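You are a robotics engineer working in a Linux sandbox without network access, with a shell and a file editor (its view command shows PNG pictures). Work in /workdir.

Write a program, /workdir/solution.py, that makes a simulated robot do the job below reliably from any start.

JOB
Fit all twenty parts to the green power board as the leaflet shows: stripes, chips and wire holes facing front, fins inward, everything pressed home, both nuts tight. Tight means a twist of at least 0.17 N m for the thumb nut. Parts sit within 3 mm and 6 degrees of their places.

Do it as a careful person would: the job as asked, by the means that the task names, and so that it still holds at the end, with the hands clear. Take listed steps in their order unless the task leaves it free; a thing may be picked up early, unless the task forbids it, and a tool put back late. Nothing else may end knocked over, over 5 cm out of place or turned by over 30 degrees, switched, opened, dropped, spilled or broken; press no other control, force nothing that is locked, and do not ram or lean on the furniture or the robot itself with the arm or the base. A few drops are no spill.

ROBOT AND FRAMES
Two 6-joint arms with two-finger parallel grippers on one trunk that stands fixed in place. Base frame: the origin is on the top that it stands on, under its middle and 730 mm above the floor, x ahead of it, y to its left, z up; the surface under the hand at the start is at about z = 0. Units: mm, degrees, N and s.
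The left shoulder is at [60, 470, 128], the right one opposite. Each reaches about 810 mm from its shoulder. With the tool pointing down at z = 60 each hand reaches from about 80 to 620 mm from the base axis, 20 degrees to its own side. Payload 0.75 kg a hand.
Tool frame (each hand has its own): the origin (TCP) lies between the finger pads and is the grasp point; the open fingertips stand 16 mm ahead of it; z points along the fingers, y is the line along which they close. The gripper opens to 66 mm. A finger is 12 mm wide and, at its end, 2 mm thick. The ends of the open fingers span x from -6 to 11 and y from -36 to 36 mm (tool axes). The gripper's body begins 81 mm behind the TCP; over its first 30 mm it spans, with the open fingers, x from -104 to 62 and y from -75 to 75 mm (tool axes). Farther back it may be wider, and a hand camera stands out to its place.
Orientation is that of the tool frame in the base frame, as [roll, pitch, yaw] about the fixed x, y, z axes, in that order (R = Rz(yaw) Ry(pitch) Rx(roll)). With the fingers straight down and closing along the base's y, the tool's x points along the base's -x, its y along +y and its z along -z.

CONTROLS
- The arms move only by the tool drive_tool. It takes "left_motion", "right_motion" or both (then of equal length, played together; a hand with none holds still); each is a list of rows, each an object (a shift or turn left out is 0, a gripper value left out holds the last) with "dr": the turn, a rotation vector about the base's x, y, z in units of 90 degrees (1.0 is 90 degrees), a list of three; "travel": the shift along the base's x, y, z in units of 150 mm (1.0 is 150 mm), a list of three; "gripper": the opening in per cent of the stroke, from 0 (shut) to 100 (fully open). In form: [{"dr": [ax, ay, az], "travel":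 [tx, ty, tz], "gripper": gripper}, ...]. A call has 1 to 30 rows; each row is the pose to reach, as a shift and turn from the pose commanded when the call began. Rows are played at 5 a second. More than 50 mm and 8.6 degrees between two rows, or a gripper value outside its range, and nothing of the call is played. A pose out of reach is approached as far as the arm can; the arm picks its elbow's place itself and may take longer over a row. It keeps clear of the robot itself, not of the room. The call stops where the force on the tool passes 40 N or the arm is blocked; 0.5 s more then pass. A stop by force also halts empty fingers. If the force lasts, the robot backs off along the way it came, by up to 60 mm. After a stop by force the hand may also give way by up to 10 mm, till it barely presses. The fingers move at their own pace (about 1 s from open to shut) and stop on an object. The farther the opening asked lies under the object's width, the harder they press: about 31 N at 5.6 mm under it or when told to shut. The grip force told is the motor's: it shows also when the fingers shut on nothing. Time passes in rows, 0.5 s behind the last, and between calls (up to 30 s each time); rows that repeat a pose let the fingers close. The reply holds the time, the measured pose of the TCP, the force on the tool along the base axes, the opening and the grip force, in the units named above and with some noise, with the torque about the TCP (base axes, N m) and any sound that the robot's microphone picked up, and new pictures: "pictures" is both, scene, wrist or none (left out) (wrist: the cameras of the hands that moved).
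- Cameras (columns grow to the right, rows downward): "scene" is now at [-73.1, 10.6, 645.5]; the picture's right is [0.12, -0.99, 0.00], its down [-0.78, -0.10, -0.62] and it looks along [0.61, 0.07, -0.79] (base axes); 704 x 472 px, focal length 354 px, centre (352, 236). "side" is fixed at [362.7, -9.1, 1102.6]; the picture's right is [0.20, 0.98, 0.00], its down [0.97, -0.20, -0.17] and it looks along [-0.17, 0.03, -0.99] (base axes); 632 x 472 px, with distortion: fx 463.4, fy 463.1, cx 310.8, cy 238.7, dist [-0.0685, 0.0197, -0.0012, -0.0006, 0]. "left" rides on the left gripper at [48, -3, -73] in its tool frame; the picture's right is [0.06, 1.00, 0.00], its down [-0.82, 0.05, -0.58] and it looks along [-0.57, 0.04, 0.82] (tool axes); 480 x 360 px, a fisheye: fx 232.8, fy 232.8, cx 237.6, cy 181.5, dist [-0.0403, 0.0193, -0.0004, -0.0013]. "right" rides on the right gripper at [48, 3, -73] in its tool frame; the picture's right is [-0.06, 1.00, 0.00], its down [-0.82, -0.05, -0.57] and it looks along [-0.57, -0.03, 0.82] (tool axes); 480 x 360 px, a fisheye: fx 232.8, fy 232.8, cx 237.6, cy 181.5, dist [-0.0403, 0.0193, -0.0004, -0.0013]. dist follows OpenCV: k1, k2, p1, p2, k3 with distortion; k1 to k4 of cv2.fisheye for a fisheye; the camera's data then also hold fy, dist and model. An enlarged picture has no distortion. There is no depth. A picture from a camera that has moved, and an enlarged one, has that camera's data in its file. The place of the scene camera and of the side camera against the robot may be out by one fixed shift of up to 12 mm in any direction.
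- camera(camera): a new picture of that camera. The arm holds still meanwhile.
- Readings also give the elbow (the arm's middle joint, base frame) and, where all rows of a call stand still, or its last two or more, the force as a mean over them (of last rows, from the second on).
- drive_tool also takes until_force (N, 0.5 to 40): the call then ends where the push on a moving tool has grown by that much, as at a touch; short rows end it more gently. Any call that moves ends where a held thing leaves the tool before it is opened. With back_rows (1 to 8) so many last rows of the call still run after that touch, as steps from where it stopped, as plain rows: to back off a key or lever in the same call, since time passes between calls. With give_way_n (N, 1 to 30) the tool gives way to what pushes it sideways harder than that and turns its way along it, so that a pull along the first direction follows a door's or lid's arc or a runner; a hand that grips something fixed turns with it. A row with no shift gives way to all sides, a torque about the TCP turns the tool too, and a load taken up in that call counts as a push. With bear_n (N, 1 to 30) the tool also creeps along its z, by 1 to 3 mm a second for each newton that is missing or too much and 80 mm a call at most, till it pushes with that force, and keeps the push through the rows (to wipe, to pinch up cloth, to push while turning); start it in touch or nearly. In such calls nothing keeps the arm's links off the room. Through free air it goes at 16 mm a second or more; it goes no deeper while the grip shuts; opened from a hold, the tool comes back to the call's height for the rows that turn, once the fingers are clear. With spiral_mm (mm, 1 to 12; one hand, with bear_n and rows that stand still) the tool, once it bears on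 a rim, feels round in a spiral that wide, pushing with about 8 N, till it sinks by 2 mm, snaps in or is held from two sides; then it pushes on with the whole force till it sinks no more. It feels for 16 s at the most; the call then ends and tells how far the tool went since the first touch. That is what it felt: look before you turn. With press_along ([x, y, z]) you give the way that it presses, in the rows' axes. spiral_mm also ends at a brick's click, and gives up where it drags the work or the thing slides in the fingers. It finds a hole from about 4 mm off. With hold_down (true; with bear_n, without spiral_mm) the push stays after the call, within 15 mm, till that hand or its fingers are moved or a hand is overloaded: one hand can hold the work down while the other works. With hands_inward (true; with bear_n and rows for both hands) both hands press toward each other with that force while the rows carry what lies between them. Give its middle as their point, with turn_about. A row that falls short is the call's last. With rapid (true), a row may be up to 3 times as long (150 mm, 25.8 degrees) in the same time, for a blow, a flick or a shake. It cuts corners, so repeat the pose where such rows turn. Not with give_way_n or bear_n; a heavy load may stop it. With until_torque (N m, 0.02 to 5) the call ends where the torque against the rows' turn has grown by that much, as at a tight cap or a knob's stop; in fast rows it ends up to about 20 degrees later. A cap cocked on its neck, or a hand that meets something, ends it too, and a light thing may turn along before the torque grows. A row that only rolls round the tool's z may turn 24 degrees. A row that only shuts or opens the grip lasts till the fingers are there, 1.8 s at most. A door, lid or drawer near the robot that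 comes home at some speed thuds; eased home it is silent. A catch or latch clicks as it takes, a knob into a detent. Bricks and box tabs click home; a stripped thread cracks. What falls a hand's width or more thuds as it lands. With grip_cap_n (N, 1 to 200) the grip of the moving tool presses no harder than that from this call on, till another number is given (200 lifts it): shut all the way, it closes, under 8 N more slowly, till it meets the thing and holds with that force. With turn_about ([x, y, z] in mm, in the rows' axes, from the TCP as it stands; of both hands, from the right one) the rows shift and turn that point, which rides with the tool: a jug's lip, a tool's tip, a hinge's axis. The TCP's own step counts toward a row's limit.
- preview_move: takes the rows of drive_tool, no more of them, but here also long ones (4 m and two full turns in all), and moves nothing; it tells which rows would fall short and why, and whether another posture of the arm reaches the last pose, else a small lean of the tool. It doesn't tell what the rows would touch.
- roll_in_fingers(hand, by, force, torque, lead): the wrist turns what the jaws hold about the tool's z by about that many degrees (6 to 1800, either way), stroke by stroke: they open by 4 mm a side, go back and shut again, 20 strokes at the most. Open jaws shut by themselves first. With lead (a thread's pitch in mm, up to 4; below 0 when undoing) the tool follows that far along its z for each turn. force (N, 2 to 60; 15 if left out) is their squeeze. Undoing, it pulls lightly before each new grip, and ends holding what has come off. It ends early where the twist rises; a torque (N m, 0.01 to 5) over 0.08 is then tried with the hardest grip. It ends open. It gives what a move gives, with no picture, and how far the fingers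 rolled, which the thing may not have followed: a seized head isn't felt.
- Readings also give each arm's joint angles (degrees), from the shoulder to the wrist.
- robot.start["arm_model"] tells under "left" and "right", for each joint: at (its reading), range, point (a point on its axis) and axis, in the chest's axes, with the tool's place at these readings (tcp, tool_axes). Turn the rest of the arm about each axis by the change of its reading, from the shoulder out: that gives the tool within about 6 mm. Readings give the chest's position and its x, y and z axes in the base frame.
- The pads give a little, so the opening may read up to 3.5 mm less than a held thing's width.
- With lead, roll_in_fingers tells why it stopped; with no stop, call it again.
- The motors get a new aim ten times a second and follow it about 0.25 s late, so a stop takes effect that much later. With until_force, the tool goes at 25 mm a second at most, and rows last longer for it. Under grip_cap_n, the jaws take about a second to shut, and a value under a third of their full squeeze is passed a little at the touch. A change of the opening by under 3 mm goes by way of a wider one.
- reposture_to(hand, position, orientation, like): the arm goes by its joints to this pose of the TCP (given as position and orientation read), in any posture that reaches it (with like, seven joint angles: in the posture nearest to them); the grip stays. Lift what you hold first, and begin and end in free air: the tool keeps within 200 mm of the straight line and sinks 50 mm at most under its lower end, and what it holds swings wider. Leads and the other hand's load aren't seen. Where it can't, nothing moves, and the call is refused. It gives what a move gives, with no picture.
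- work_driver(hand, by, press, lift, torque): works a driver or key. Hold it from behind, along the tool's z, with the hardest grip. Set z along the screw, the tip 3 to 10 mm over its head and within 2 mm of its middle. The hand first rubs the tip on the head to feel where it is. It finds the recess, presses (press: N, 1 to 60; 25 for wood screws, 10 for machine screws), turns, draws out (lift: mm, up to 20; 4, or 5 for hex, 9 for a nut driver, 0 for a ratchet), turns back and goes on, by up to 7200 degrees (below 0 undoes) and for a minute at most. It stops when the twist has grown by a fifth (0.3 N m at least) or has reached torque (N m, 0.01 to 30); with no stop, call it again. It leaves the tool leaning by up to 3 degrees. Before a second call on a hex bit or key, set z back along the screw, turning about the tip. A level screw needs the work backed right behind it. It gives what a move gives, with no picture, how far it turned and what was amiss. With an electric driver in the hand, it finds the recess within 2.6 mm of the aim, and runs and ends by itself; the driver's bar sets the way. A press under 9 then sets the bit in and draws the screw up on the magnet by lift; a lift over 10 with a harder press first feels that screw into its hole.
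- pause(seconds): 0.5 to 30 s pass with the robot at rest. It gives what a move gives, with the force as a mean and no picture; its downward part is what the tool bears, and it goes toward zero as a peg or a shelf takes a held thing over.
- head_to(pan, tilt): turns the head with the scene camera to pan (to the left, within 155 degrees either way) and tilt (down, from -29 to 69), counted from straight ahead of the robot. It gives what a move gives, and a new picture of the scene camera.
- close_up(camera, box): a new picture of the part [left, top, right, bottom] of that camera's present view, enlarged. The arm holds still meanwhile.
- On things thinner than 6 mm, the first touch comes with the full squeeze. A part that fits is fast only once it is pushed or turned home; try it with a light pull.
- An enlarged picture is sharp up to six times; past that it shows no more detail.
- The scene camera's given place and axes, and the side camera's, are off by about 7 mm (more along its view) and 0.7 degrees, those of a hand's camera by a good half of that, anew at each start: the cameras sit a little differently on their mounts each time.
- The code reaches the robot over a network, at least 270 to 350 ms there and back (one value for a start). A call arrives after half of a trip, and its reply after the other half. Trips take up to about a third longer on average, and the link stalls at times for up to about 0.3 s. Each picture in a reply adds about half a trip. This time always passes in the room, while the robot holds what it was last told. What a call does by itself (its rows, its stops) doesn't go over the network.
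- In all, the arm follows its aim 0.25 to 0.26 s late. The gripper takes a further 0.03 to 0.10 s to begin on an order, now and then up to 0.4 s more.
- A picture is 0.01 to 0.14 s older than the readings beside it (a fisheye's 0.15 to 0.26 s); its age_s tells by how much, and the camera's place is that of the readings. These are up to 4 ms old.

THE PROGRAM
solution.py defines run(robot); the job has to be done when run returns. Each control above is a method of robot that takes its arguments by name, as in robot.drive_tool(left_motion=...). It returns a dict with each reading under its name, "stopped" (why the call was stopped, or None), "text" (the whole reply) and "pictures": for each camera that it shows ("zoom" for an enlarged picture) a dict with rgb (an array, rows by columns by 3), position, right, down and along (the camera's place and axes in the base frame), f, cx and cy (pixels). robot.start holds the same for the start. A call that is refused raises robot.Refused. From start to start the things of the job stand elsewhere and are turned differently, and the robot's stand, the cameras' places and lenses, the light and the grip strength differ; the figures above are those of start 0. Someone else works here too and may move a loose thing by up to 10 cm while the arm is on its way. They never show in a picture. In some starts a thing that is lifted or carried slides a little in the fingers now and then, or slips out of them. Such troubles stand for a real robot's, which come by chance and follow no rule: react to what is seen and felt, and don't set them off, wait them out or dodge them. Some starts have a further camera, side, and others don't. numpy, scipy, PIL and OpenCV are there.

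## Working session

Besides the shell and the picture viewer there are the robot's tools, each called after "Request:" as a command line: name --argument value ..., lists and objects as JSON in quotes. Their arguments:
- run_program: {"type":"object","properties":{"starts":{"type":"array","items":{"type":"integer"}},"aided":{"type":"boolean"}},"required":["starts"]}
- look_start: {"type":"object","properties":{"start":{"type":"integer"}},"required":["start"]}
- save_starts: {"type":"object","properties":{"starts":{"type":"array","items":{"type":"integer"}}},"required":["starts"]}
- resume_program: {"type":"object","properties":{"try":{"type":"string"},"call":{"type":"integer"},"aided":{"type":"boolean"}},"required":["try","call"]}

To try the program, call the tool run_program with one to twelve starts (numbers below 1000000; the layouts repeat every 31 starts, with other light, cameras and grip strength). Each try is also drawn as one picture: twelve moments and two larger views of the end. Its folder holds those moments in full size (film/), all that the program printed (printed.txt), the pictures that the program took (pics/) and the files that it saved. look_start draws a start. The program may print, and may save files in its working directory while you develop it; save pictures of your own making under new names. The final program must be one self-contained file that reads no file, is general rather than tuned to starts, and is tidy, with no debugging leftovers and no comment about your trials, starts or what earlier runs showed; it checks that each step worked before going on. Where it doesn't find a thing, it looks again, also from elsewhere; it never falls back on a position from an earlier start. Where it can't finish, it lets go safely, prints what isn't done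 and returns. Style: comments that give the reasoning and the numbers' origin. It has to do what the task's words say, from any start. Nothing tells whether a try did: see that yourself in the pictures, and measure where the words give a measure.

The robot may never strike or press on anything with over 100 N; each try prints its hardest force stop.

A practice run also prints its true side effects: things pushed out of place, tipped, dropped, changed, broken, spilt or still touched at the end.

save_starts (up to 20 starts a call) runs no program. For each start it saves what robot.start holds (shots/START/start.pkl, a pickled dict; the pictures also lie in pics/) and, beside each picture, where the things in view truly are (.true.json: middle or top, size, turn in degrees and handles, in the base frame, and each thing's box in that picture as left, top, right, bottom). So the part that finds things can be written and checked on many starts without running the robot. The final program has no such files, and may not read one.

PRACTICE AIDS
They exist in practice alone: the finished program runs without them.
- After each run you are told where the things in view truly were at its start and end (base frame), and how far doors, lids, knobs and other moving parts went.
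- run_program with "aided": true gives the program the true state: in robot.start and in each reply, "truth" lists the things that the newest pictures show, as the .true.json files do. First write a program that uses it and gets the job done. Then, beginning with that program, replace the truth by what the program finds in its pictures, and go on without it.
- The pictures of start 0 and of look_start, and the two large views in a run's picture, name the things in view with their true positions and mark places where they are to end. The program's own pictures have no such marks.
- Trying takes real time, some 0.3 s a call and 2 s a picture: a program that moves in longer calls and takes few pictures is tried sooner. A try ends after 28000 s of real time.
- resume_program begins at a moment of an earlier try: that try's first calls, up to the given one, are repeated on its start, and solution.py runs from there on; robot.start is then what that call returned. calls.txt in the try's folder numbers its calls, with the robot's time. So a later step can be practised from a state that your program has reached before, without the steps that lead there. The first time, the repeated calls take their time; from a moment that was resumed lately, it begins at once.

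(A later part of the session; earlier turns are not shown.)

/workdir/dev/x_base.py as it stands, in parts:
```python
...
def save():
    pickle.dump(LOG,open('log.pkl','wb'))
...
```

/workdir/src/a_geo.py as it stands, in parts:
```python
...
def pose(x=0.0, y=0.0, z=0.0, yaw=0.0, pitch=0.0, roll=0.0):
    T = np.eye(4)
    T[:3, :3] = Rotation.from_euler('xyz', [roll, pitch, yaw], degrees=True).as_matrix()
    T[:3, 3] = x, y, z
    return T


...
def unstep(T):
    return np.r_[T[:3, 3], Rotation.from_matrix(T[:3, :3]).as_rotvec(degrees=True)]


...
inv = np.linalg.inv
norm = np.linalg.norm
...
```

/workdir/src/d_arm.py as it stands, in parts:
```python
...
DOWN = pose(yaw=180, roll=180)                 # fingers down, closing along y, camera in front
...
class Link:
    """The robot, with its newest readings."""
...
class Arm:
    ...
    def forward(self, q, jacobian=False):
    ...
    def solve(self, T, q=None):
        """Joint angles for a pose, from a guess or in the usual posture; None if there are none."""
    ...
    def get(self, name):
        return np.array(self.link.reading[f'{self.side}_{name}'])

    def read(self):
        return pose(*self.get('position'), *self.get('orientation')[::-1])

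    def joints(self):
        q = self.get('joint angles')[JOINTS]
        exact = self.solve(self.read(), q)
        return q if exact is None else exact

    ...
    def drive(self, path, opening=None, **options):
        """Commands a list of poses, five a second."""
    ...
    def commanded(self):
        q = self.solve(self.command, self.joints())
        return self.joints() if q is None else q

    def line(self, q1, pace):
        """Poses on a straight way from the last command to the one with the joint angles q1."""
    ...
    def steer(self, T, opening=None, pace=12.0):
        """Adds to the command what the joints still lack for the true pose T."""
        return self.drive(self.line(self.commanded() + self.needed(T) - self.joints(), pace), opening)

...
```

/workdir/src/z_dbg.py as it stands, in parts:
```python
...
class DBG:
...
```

```bash
cd /workdir && cat >> src/z_dbg.py <<'E'
_armlog = open('arm.txt', 'w')
def dbg_arm(arm, tag=0):
    q = arm.joints(); J = arm.forward(q, True)[1]; w = np.r_[arm.get('force'), arm.get('ft_torque')]
    tau = np.degrees(J[:3].T @ w[:3]) / 1000 + J[3:].T @ w[3:]
    print(DBG.n, int(arm.side == 'left'), tag, *np.r_[arm.commanded(), q, tau, w].round(3), file=_armlog, flush=True)
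E
cat > exp/e9.py <<'E'
def run(robot):
    link = Link(robot); rnd = np.random.default_rng(1)
    for side, spots in (('left', [(385, 60, 150), (280, 330, 150), (300, 150, 120)]), ('right', [(400, -60, 150), (250, -330, 120)])):
        arm = Arm(link, side)
        for p in spots:
            q0 = arm.solve(pose(*p) @ DOWN)
            arm.drive(arm.line(q0, 45)); dbg_arm(arm, 9)
            for k in range(36):
                q = q0 + rnd.normal(size=6) * np.array([0.3, 1.0, 0.7, 0.5, 0.6, 0.6]) * (1.3 if k % 3 == 0 else 0) if k % 3 == 0 else q + rnd.normal(size=6) * 0.2 * (k % 3 == 1)
                arm.drive([arm.forward(q)]); dbg_arm(arm, k % 3)
        arm.drive(arm.line(arm.solve(pose(350, 500 if side == 'left' else -500, 280) @ DOWN), 45))
E
python build.py exp/e9.py
```

```text
(no output)
```

Request:
run_program --starts '[1,7]'

```text
start 1: the program crashed; ended at 134 s after 112 calls; force stops 0; side effects: none; picture: runs/018_start1/film.png
truly, at the start (base frame, mm): transistor heat sink middle [331.0, 484.0, 32.0], turned -89.0 degrees; transistor heat sink middle [333.0, 353.0, 32.0], turned -89.0 degrees; cooling fan middle [402.0, 349.0, 39.0], turned 1.0 degrees; clamp bar middle [401.0, 470.0, 19.0], turned -89.0 degrees; film capacitor middle [270.0, 513.0, 24.0], turned -89.0 degrees; film capacitor middle [271.0, 444.0, 24.0], turned -89.0 degrees; large transformer middle [451.0, -199.0, 33.0], turned -79.0 degrees; small transformer middle [397.0, -332.0, 24.0], turned -79.0 degrees; ring choke middle [467.0, -285.0, 31.0], turned 11.0 degrees; relay middle [332.0, -341.0, 22.0], turned -79.0 degrees; thumb nut middle [272.0, 379.0, 22.0], turned -89.0 degrees; thumb nut middle [273.0, 319.0, 22.0], turned -89.0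 degrees; striped capacitor middle [209.0, 513.0, 34.0], turned -89.0 degrees; striped capacitor middle [210.0, 449.0, 34.0], turned 1.0 degrees; striped capacitor middle [211.0, 385.0, 34.0], turned 91.0 degrees; striped capacitor middle [212.0, 322.0, 34.0], turned -89.0 degrees
truly, at the end (base frame, mm): transistor heat sink middle [331.0, 484.0, 32.0], turned -89.0 degrees; transistor heat sink middle [333.0, 353.0, 32.0], turned -89.0 degrees; cooling fan middle [402.0, 349.0, 39.0], turned 1.0 degrees; clamp bar middle [401.0, 470.0, 19.0], turned -89.0 degrees; film capacitor middle [270.0, 513.0, 24.0], turned -89.0 degrees; film capacitor middle [271.0, 444.0, 24.0], turned -89.0 degrees; large transformer middle [451.0, -199.0, 33.0], turned -79.0 degrees; small transformer middle [397.0, -332.0, 24.0], turned -79.0 degrees; ring choke middle [467.0, -285.0, 31.0], turned 11.0 degrees; relay middle [332.0, -341.0, 22.0], turned -79.0 degrees; thumb nut middle [272.0, 379.0, 22.0], turned -89.0 degrees; thumb nut middle [273.0, 319.0, 22.0], turned -89.0 degrees; striped capacitor middle [209.0, 513.0, 34.0], turned -89.0 degrees; striped capacitor middle [210.0, 449.0, 34.0], turned 1.0 degrees; striped capacitor middle [211.0, 385.0, 34.0], turned 91.0 degrees; striped capacitor middle [212.0, 322.0, 34.0], turned -89.0 degrees
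Traceback (most recent call last):
  File "solution.py", line 1237, in run
    arm = Arm(link, side)
  File "solution.py", line 655, in __init__
    model, chest = start['arm_model'][side], np.array(start['chest position'])
                   ~~~~~^^^^^^^^^^^^^
KeyError: 'arm_model'

start 7: the program crashed; ended at 129 s after 112 calls; force stops 0; side effects: none; picture: runs/018_start7/film.png
truly, at the start (base frame, mm): transistor heat sink middle [333.0, 425.0, 32.0], turned -92.0 degrees; transistor heat sink middle [328.0, 294.0, 32.0], turned -92.0 degrees; cooling fan middle [397.0, 286.0, 39.0], turned -2.0 degrees; clamp bar middle [401.0, 407.0, 19.0], turned -92.0 degrees; film capacitor middle [273.0, 456.0, 24.0], turned -92.0 degrees; film capacitor middle [271.0, 387.0, 24.0], turned -92.0 degrees; large transformer middle [374.0, -266.0, 33.0], turned -94.0 degrees; small transformer middle [289.0, -381.0, 24.0], turned -94.0 degrees; ring choke middle [369.0, -353.0, 31.0], turned -4.0 degrees; relay middle [223.0, -373.0, 22.0], turned -94.0 degrees; thumb nut middle [268.0, 323.0, 22.0], turned -92.0 degrees; thumb nut middle [266.0, 263.0, 22.0], turned -92.0 degrees; striped capacitor middle [212.0, 459.0, 34.0], turned -92.0 degrees; striped capacitor middle [210.0, 396.0, 34.0], turned -2.0 degrees; striped capacitor middle [207.0, 332.0, 34.0], turned 88.0 degrees; striped capacitor middle [205.0, 269.0, 34.0], turned -92.0 degrees
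truly, at the end (base frame, mm): transistor heat sink middle [333.0, 425.0, 32.0], turned -92.0 degrees; transistor heat sink middle [328.0, 294.0, 32.0], turned -92.0 degrees; cooling fan middle [397.0, 286.0, 39.0], turned -2.0 degrees; clamp bar middle [401.0, 407.0, 19.0], turned -92.0 degrees; film capacitor middle [273.0, 456.0, 24.0], turned -92.0 degrees; film capacitor middle [271.0, 387.0, 24.0], turned -92.0 degrees; large transformer middle [374.0, -266.0, 33.0], turned -94.0 degrees; small transformer middle [289.0, -381.0, 24.0], turned -94.0 degrees; ring choke middle [369.0, -353.0, 31.0], turned -4.0 degrees; relay middle [223.0, -373.0, 22.0], turned -94.0 degrees; thumb nut middle [268.0, 323.0, 22.0], turned -92.0 degrees; thumb nut middle [266.0, 263.0, 22.0], turned -92.0 degrees; striped capacitor middle [212.0, 459.0, 34.0], turned -92.0 degrees; striped capacitor middle [210.0, 396.0, 34.0], turned -2.0 degrees; striped capacitor middle [207.0, 332.0, 34.0], turned 88.0 degrees; striped capacitor middle [205.0, 269.0, 34.0], turned -92.0 degrees
Traceback (most recent call last):
  File "solution.py", line 1237, in run
    arm = Arm(link, side)
  File "solution.py", line 655, in __init__
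    model, chest = start['arm_model'][side], np.array(start['chest position'])
                   ~~~~~^^^^^^^^^^^^^
KeyError: 'arm_model'
```

```bash
cd /workdir && cat > dev/an4.py <<'E'
import numpy as np, sys
from lib import *
np.set_printoptions(precision=2, suppress=True, linewidth=200)
W=Image.new('RGB',(1500,1000),'white');D=ImageDraw.Draw(W)
for ri,run in enumerate(sys.argv[1:]):
    A=np.loadtxt(f'/workdir/runs/{run}/arm.txt')
    for s in range(3):
        a=A[s*37:(s+1)*37]; c,q,tau=a[:,3:9],a[:,9:15],a[:,15:21]
        print(run,q.mean(0))
        out=[]
        for j in range(6):
            x=(c-q)[:,j];y=tau[:,j]
            k,b=np.polyfit(x,y,1); r=np.corrcoef(x,y)[0,1]
            out.append('j%d K%.0f r%.2f sag%.2f tf%.2f'%(j,np.degrees(k)/r,r,b/k,np.percentile(np.abs(y),85)))
            x0,y0=j*250+125,(ri*3+s)*165+82
            D.line([x0-120,y0,x0+120,y0],fill='gray');D.line([x0,y0-80,x0,y0+80],fill='gray')
            sc=[70,25,35,300,150,600][j]
            for xx,yy,t in zip(x,y,a[:,2]): D.ellipse([x0+xx*55-2,y0-yy*sc-2,x0+xx*55+2,y0-yy*sc+2],fill={0:'red',1:'blue',2:'green',9:'black'}[int(t)])
        print('  ',' | '.join(out))
W.save('/workdir/tmp/m.png')
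E
cd dev && python an4.py 018_start1 018_start7
```

```text
018_start1 [51.56 36.63 53.    0.16 92.02 51.31]
   j0 K79 r-0.52 sag0.08 tf0.43 | j1 K54 r-0.24 sag-0.61 tf1.28 | j2 K172 r0.00 sag12.48 tf2.29 | j3 K33 r-0.31 sag-0.01 tf0.18 | j4 K179 r-0.30 sag-0.44 tf1.83 | j5 K4 r-0.38 sag0.11 tf0.03
018_start1 [ 32.49 -15.91 122.62   0.35  73.57  32.67]
   j0 K40 r-0.55 sag0.01 tf0.26 | j1 K58 r-0.21 sag-0.33 tf0.69 | j2 K198 r-0.79 sag0.70 tf1.81 | j3 K40 r-0.23 sag-0.32 tf0.17 | j4 K132 r0.29 sag-0.45 tf0.87 | j5 K5 r-0.01 sag-7.34 tf0.03
018_start1 [53.1  11.84 97.53 -0.05 72.03 53.2 ]
   j0 K79 r-0.33 sag0.06 tf0.34 | j1 K46 r-0.15 sag0.68 tf0.76 | j2 K318 r-0.80 sag0.64 tf2.16 | j3 K47 r-0.45 sag-0.21 tf0.21 | j4 K228 r0.29 sag-0.44 tf1.39 | j5 K6 r0.03 sag1.89 tf0.03
018_start7 [51.61 36.06 53.61  0.16 91.74 51.32]
   j0 K91 r-0.13 sag0.19 tf0.36 | j1 K73 r0.13 sag2.60 tf1.47 | j2 K319 r-0.43 sag1.64 tf3.10 | j3 K38 r-0.42 sag-0.05 tf0.17 | j4 K317 r0.08 sag-0.72 tf2.16 | j5 K7 r-0.15 sag0.00 tf0.04
018_start7 [ 32.38 -16.16 122.63   0.38  73.7   32.54]
   j0 K64 r-0.51 sag-0.00 tf0.26 | j1 K57 r-0.34 sag-0.34 tf0.85 | j2 K193 r-0.86 sag0.68 tf1.94 | j3 K40 r-0.22 sag-0.19 tf0.22 | j4 K175 r-0.22 sag0.12 tf1.11 | j5 K8 r0.10 sag0.27 tf0.04
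018_start7 [53.17 11.42 97.86 -0.02 71.97 53.27]
   j0 K107 r-0.48 sag0.17 tf0.32 | j1 K62 r-0.39 sag0.16 tf0.87 | j2 K328 r-0.54 sag0.87 tf2.45 | j3 K33 r-0.21 sag-0.03 tf0.16 | j4 K225 r-0.39 sag-0.38 tf1.41 | j5 K7 r0.44 sag0.20 tf0.04
```

View /workdir/tmp/m.png

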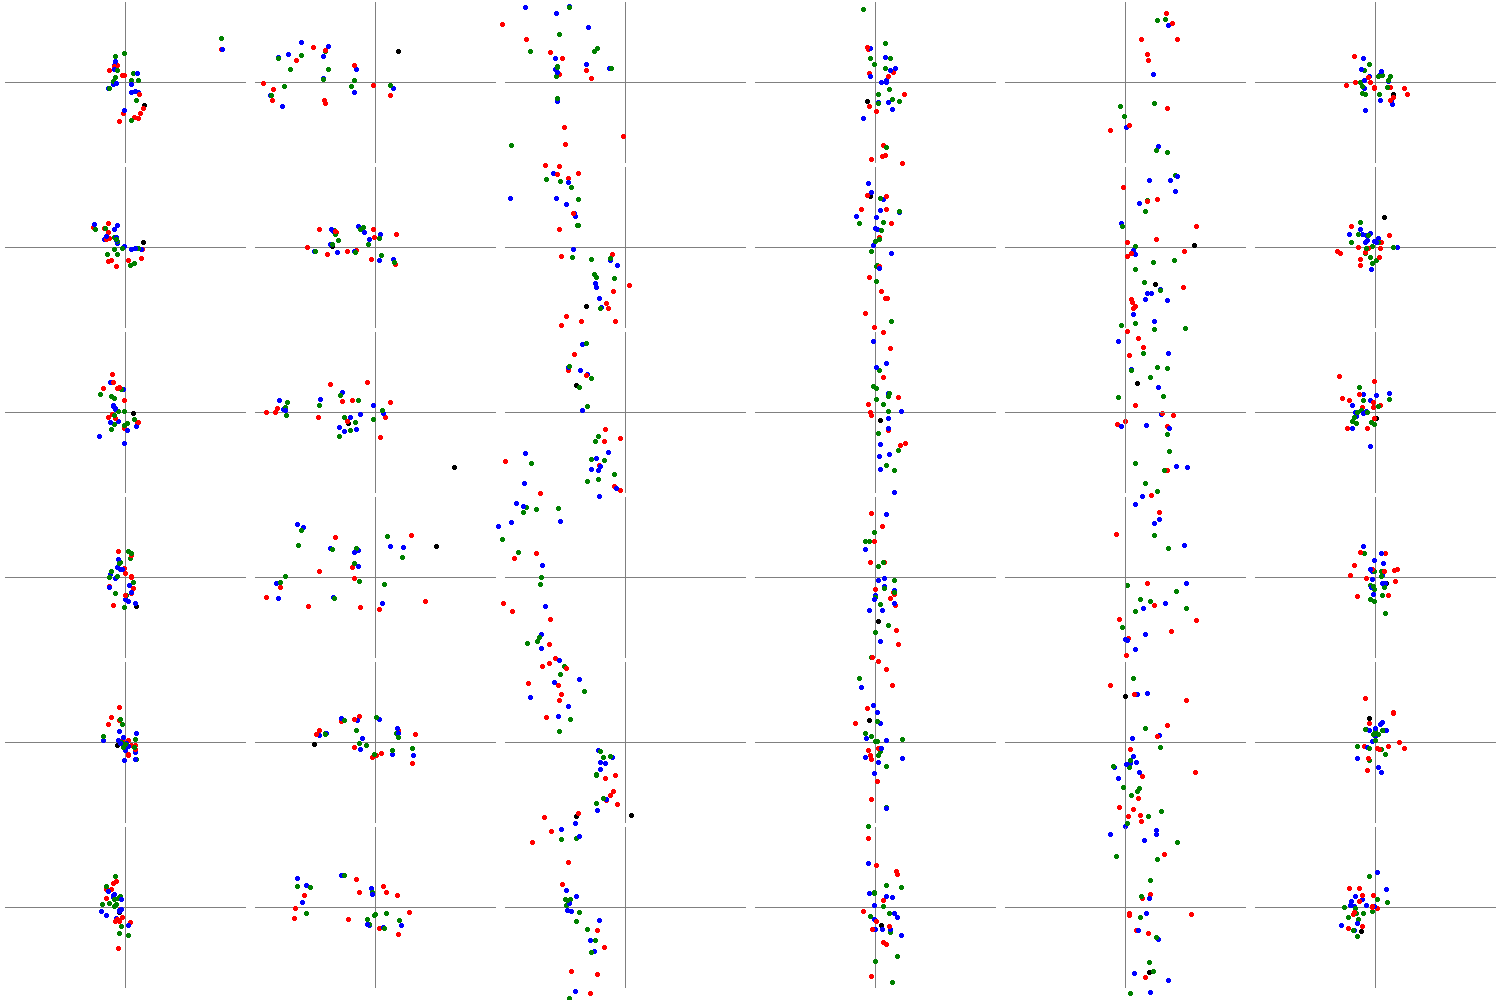

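```bash
cd /workdir && cat > exp/e10.py <<'E'
def play(arm):
    reach = norm(arm.get('position')[:2] - arm.points[0, :2])
    return np.array([0.1, 0.3 + 0.0015 * reach, 0.4, 0.2, 0.25, 0.2])

def steer2(arm, goal, gain=0.5):
    q = arm.joints()
    way = np.clip((goal - q) / 0.1, -1, 1)
    lead = way * play(arm) - arm.sag
    n = int(np.ceil(norm(arm.forward(goal)[:3, 3] - arm.forward(q)[:3, 3]) / 10))
    arm.drive([arm.forward(q + lead + (goal - q) * s) for s in np.linspace(0, 1, n + 1)])
    arm.sag = arm.sag + gain * np.abs(way) * np.clip(arm.joints() - goal, -0.6, 0.6)

def run(robot):
    link = Link(robot); rnd = np.random.default_rng(1)
    arms = {s: Arm(link, s) for s in ('left', 'right')}
    out = open('steer.txt', 'w')
    arms['right'].drive(arms['right'].line(arms['right'].solve(pose(350, -500, 280) @ DOWN), 45))
    for side, spots in (('left', [(385, 60, 150), (280, 330, 150)]), ('right', [(330, -90, 120)])):
        arm = arms[side]; arm.sag = np.array([0, 0.8, 0.6, 0, -0.2, 0])
        for si, p in enumerate(spots):
            q0 = arm.solve(pose(*p) @ DOWN)
            arm.drive(arm.line(q0 - arm.sag, 45))
            for method in (1, 0):
                for k in range(9):
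                    T = pose(*(p + rnd.normal(size=3) * (2, 2, 1) + (0, 0, (20, 8, 0)[k % 3]))) @ DOWN
                    goal = arm.solve(T)
                    for rep in range(3):
                        if method: steer2(arm, goal)
                        else: arm.drive(arm.line(arm.commanded() + goal - arm.joints(), 12))
                        m = unstep(inv(T @ DOWN) @ arm.read() @ DOWN)
                        print(int(side == 'left'), si, method, k % 3, rep, *m.round(2), *(arm.joints() - goal).round(2), *arm.sag.round(2), file=out, flush=True)
        arm.drive(arm.line(arm.solve(pose(350, 500 if side == 'left' else -500, 280) @ DOWN), 45))
E
python build.py exp/e10.py; cat > dev/an5.py <<'E'
import numpy as np, sys
np.set_printoptions(precision=2, suppress=True, linewidth=200)
for run in sys.argv[1:]:
    A=np.loadtxt(f'/workdir/runs/{run}/steer.txt')
    for key in sorted({tuple(r) for r in A[:,:3].astype(int).tolist()}):
        a=A[(A[:,:3]==key).all(1)]
        print(run,key,*['| rep%d lat %.1f z %.1f tilt %.1f'%(r,np.sqrt((a[a[:,4]==r][:,5:7]**2).sum(1).mean()),np.sqrt((a[a[:,4]==r][:,7]**2).mean()),np.sqrt((a[a[:,4]==r][:,8:10]**2).sum(1).mean())) for r in range(3)],'q',a[:,11:17].std(0),'sag',a[-1,17:])
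E
```

```text
(no output)
```

Request:
run_program --starts '[1,7]'

```text
start 1: the program ran to its end; ended at 229 s after 168 calls; force stops 0; side effects: none; picture: runs/019_start1/film.png
truly, at the start (base frame, mm): transistor heat sink middle [331.0, 484.0, 32.0], turned -89.0 degrees; transistor heat sink middle [333.0, 353.0, 32.0], turned -89.0 degrees; cooling fan middle [402.0, 349.0, 39.0], turned 1.0 degrees; clamp bar middle [401.0, 470.0, 19.0], turned -89.0 degrees; film capacitor middle [270.0, 513.0, 24.0], turned -89.0 degrees; film capacitor middle [271.0, 444.0, 24.0], turned -89.0 degrees; large transformer middle [451.0, -199.0, 33.0], turned -79.0 degrees; small transformer middle [397.0, -332.0, 24.0], turned -79.0 degrees; ring choke middle [467.0, -285.0, 31.0], turned 11.0 degrees; relay middle [332.0, -341.0, 22.0], turned -79.0 degrees; thumb nut middle [272.0, 379.0, 22.0], turned -89.0 degrees; thumb nut middle [273.0, 319.0, 22.0], turned -89.0 degrees; striped capacitor middle [209.0, 513.0, 34.0], turned -89.0 degrees; striped capacitor middle [210.0, 449.0, 34.0], turned 1.0 degrees; striped capacitor middle [211.0, 385.0, 34.0], turned 91.0 degrees; striped capacitor middle [212.0, 322.0, 34.0], turned -89.0 degrees
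truly, at the end (base frame, mm): transistor heat sink middle [331.0, 484.0, 32.0], turned -89.0 degrees; transistor heat sink middle [333.0, 353.0, 32.0], turned -89.0 degrees; cooling fan middle [402.0, 349.0, 39.0], turned 1.0 degrees; clamp bar middle [401.0, 470.0, 19.0], turned -89.0 degrees; film capacitor middle [270.0, 513.0, 24.0], turned -89.0 degrees; film capacitor middle [271.0, 444.0, 24.0], turned -89.0 degrees; large transformer middle [451.0, -199.0, 33.0], turned -79.0 degrees; small transformer middle [397.0, -332.0, 24.0], turned -79.0 degrees; ring choke middle [467.0, -285.0, 31.0], turned 11.0 degrees; relay middle [332.0, -341.0, 22.0], turned -79.0 degrees; thumb nut middle [272.0, 379.0, 22.0], turned -89.0 degrees; thumb nut middle [273.0, 319.0, 22.0], turned -89.0 degrees; striped capacitor middle [209.0, 513.0, 34.0], turned -89.0 degrees; striped capacitor middle [210.0, 449.0, 34.0], turned 1.0 degrees; striped capacitor middle [211.0, 385.0, 34.0], turned 91.0 degrees; striped capacitor middle [212.0, 322.0, 34.0], turned -89.0 degrees

start 7: the program ran to its end; ended at 222 s after 168 calls; force stops 0; side effects: none; picture: runs/019_start7/film.png
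truly, at the start (base frame, mm): transistor heat sink middle [333.0, 425.0, 32.0], turned -92.0 degrees; transistor heat sink middle [328.0, 294.0, 32.0], turned -92.0 degrees; cooling fan middle [397.0, 286.0, 39.0], turned -2.0 degrees; clamp bar middle [401.0, 407.0, 19.0], turned -92.0 degrees; film capacitor middle [273.0, 456.0, 24.0], turned -92.0 degrees; film capacitor middle [271.0, 387.0, 24.0], turned -92.0 degrees; large transformer middle [374.0, -266.0, 33.0], turned -94.0 degrees; small transformer middle [289.0, -381.0, 24.0], turned -94.0 degrees; ring choke middle [369.0, -353.0, 31.0], turned -4.0 degrees; relay middle [223.0, -373.0, 22.0], turned -94.0 degrees; thumb nut middle [268.0, 323.0, 22.0], turned -92.0 degrees; thumb nut middle [266.0, 263.0, 22.0], turned -92.0 degrees; striped capacitor middle [212.0, 459.0, 34.0], turned -92.0 degrees; striped capacitor middle [210.0, 396.0, 34.0], turned -2.0 degrees; striped capacitor middle [207.0, 332.0, 34.0], turned 88.0 degrees; striped capacitor middle [205.0, 269.0, 34.0], turned -92.0 degrees
truly, at the end (base frame, mm): transistor heat sink middle [333.0, 425.0, 32.0], turned -92.0 degrees; transistor heat sink middle [328.0, 294.0, 32.0], turned -92.0 degrees; cooling fan middle [397.0, 286.0, 39.0], turned -2.0 degrees; clamp bar middle [401.0, 407.0, 19.0], turned -92.0 degrees; film capacitor middle [273.0, 456.0, 24.0], turned -92.0 degrees; film capacitor middle [271.0, 387.0, 24.0], turned -92.0 degrees; large transformer middle [374.0, -266.0, 33.0], turned -94.0 degrees; small transformer middle [289.0, -381.0, 24.0], turned -94.0 degrees; ring choke middle [369.0, -353.0, 31.0], turned -4.0 degrees; relay middle [223.0, -373.0, 22.0], turned -94.0 degrees; thumb nut middle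 [268.0, 323.0, 22.0], turned -92.0 degrees; thumb nut middle [266.0, 263.0, 22.0], turned -92.0 degrees; striped capacitor middle [212.0, 459.0, 34.0], turned -92.0 degrees; striped capacitor middle [210.0, 396.0, 34.0], turned -2.0 degrees; striped capacitor middle [207.0, 332.0, 34.0], turned 88.0 degrees; striped capacitor middle [205.0, 269.0, 34.0], turned -92.0 degrees
```

```bash
cd /workdir && python dev/an5.py 019_start1 019_start7
```

```text
019_start1 (0, 0, 0) | rep0 lat 1.9 z 6.9 tilt 0.7 | rep1 lat 0.7 z 3.8 tilt 0.6 | rep2 lat 1.0 z 1.9 tilt 0.4 q [0.1  0.55 0.4  0.14 0.33 0.15] sag [ 0.13  1.09  0.13 -0.27  0.23  0.29]
019_start1 (0, 0, 1) | rep0 lat 1.4 z 1.2 tilt 0.3 | rep1 lat 1.3 z 1.4 tilt 0.3 | rep2 lat 1.0 z 1.2 tilt 0.3 q [0.1  0.15 0.28 0.11 0.27 0.12] sag [ 0.13  1.09  0.13 -0.27  0.23  0.29]
019_start1 (1, 0, 0) | rep0 lat 1.7 z 7.7 tilt 0.8 | rep1 lat 1.0 z 6.7 tilt 0.7 | rep2 lat 0.9 z 3.6 tilt 0.4 q [0.1  0.53 0.67 0.09 0.46 0.15] sag [ 0.05  1.12  0.58 -0.19 -0.16 -0.06]
019_start1 (1, 0, 1) | rep0 lat 1.7 z 2.2 tilt 0.2 | rep1 lat 1.1 z 2.2 tilt 0.3 | rep2 lat 0.9 z 1.5 tilt 0.2 q [0.11 0.23 0.49 0.07 0.27 0.15] sag [ 0.05  1.12  0.58 -0.19 -0.16 -0.06]
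019_start1 (1, 1, 0) | rep0 lat 1.7 z 4.8 tilt 0.6 | rep1 lat 0.7 z 1.6 tilt 0.4 | rep2 lat 1.1 z 1.0 tilt 0.2 q [0.17 0.4  0.39 0.12 0.3  0.25] sag [ 0.03  0.44  0.63 -0.03 -0.41  0.07]
019_start1 (1, 1, 1) | rep0 lat 0.9 z 0.9 tilt 0.3 | rep1 lat 0.7 z 1.3 tilt 0.3 | rep2 lat 0.6 z 0.8 tilt 0.2 q [0.13 0.21 0.17 0.11 0.18 0.24] sag [ 0.03  0.44  0.63 -0.03 -0.41  0.07]
019_start7 (0, 0, 0) | rep0 lat 2.2 z 8.4 tilt 1.0 | rep1 lat 0.8 z 4.3 tilt 0.6 | rep2 lat 1.1 z 2.3 tilt 0.4 q [0.1  0.68 0.38 0.11 0.25 0.14] sag [ 0.01  1.05  0.25 -0.26 -0.16 -0.13]
019_start7 (0, 0, 1) | rep0 lat 1.0 z 1.1 tilt 0.3 | rep1 lat 0.6 z 0.8 tilt 0.1 | rep2 lat 0.6 z 1.2 tilt 0.1 q [0.05 0.14 0.22 0.09 0.21 0.14] sag [ 0.01  1.05  0.25 -0.26 -0.16 -0.13]
019_start7 (1, 0, 0) | rep0 lat 1.4 z 6.6 tilt 0.8 | rep1 lat 0.8 z 4.3 tilt 0.5 | rep2 lat 0.8 z 2.4 tilt 0.4 q [0.11 0.49 0.54 0.12 0.38 0.24] sag [ 0.03  0.64  1.83 -0.14 -0.89  0.  ]
019_start7 (1, 0, 1) | rep0 lat 1.5 z 1.8 tilt 0.3 | rep1 lat 1.0 z 2.1 tilt 0.3 | rep2 lat 0.7 z 1.7 tilt 0.2 q [0.11 0.23 0.47 0.11 0.33 0.17] sag [ 0.03  0.64  1.83 -0.14 -0.89  0.  ]
019_start7 (1, 1, 0) | rep0 lat 1.4 z 4.9 tilt 0.7 | rep1 lat 0.9 z 1.8 tilt 0.5 | rep2 lat 1.0 z 0.7 tilt 0.3 q [0.16 0.47 0.38 0.12 0.32 0.24] sag [-0.25 -0.08  0.66 -0.01 -0.12 -0.17]
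019_start7 (1, 1, 1) | rep0 lat 1.2 z 2.8 tilt 0.4 | rep1 lat 1.0 z 2.2 tilt 0.4 | rep2 lat 1.1 z 1.4 tilt 0.2 q [0.11 0.16 0.32 0.1  0.22 0.28] sag [-0.25 -0.08  0.66 -0.01 -0.12 -0.17]
```

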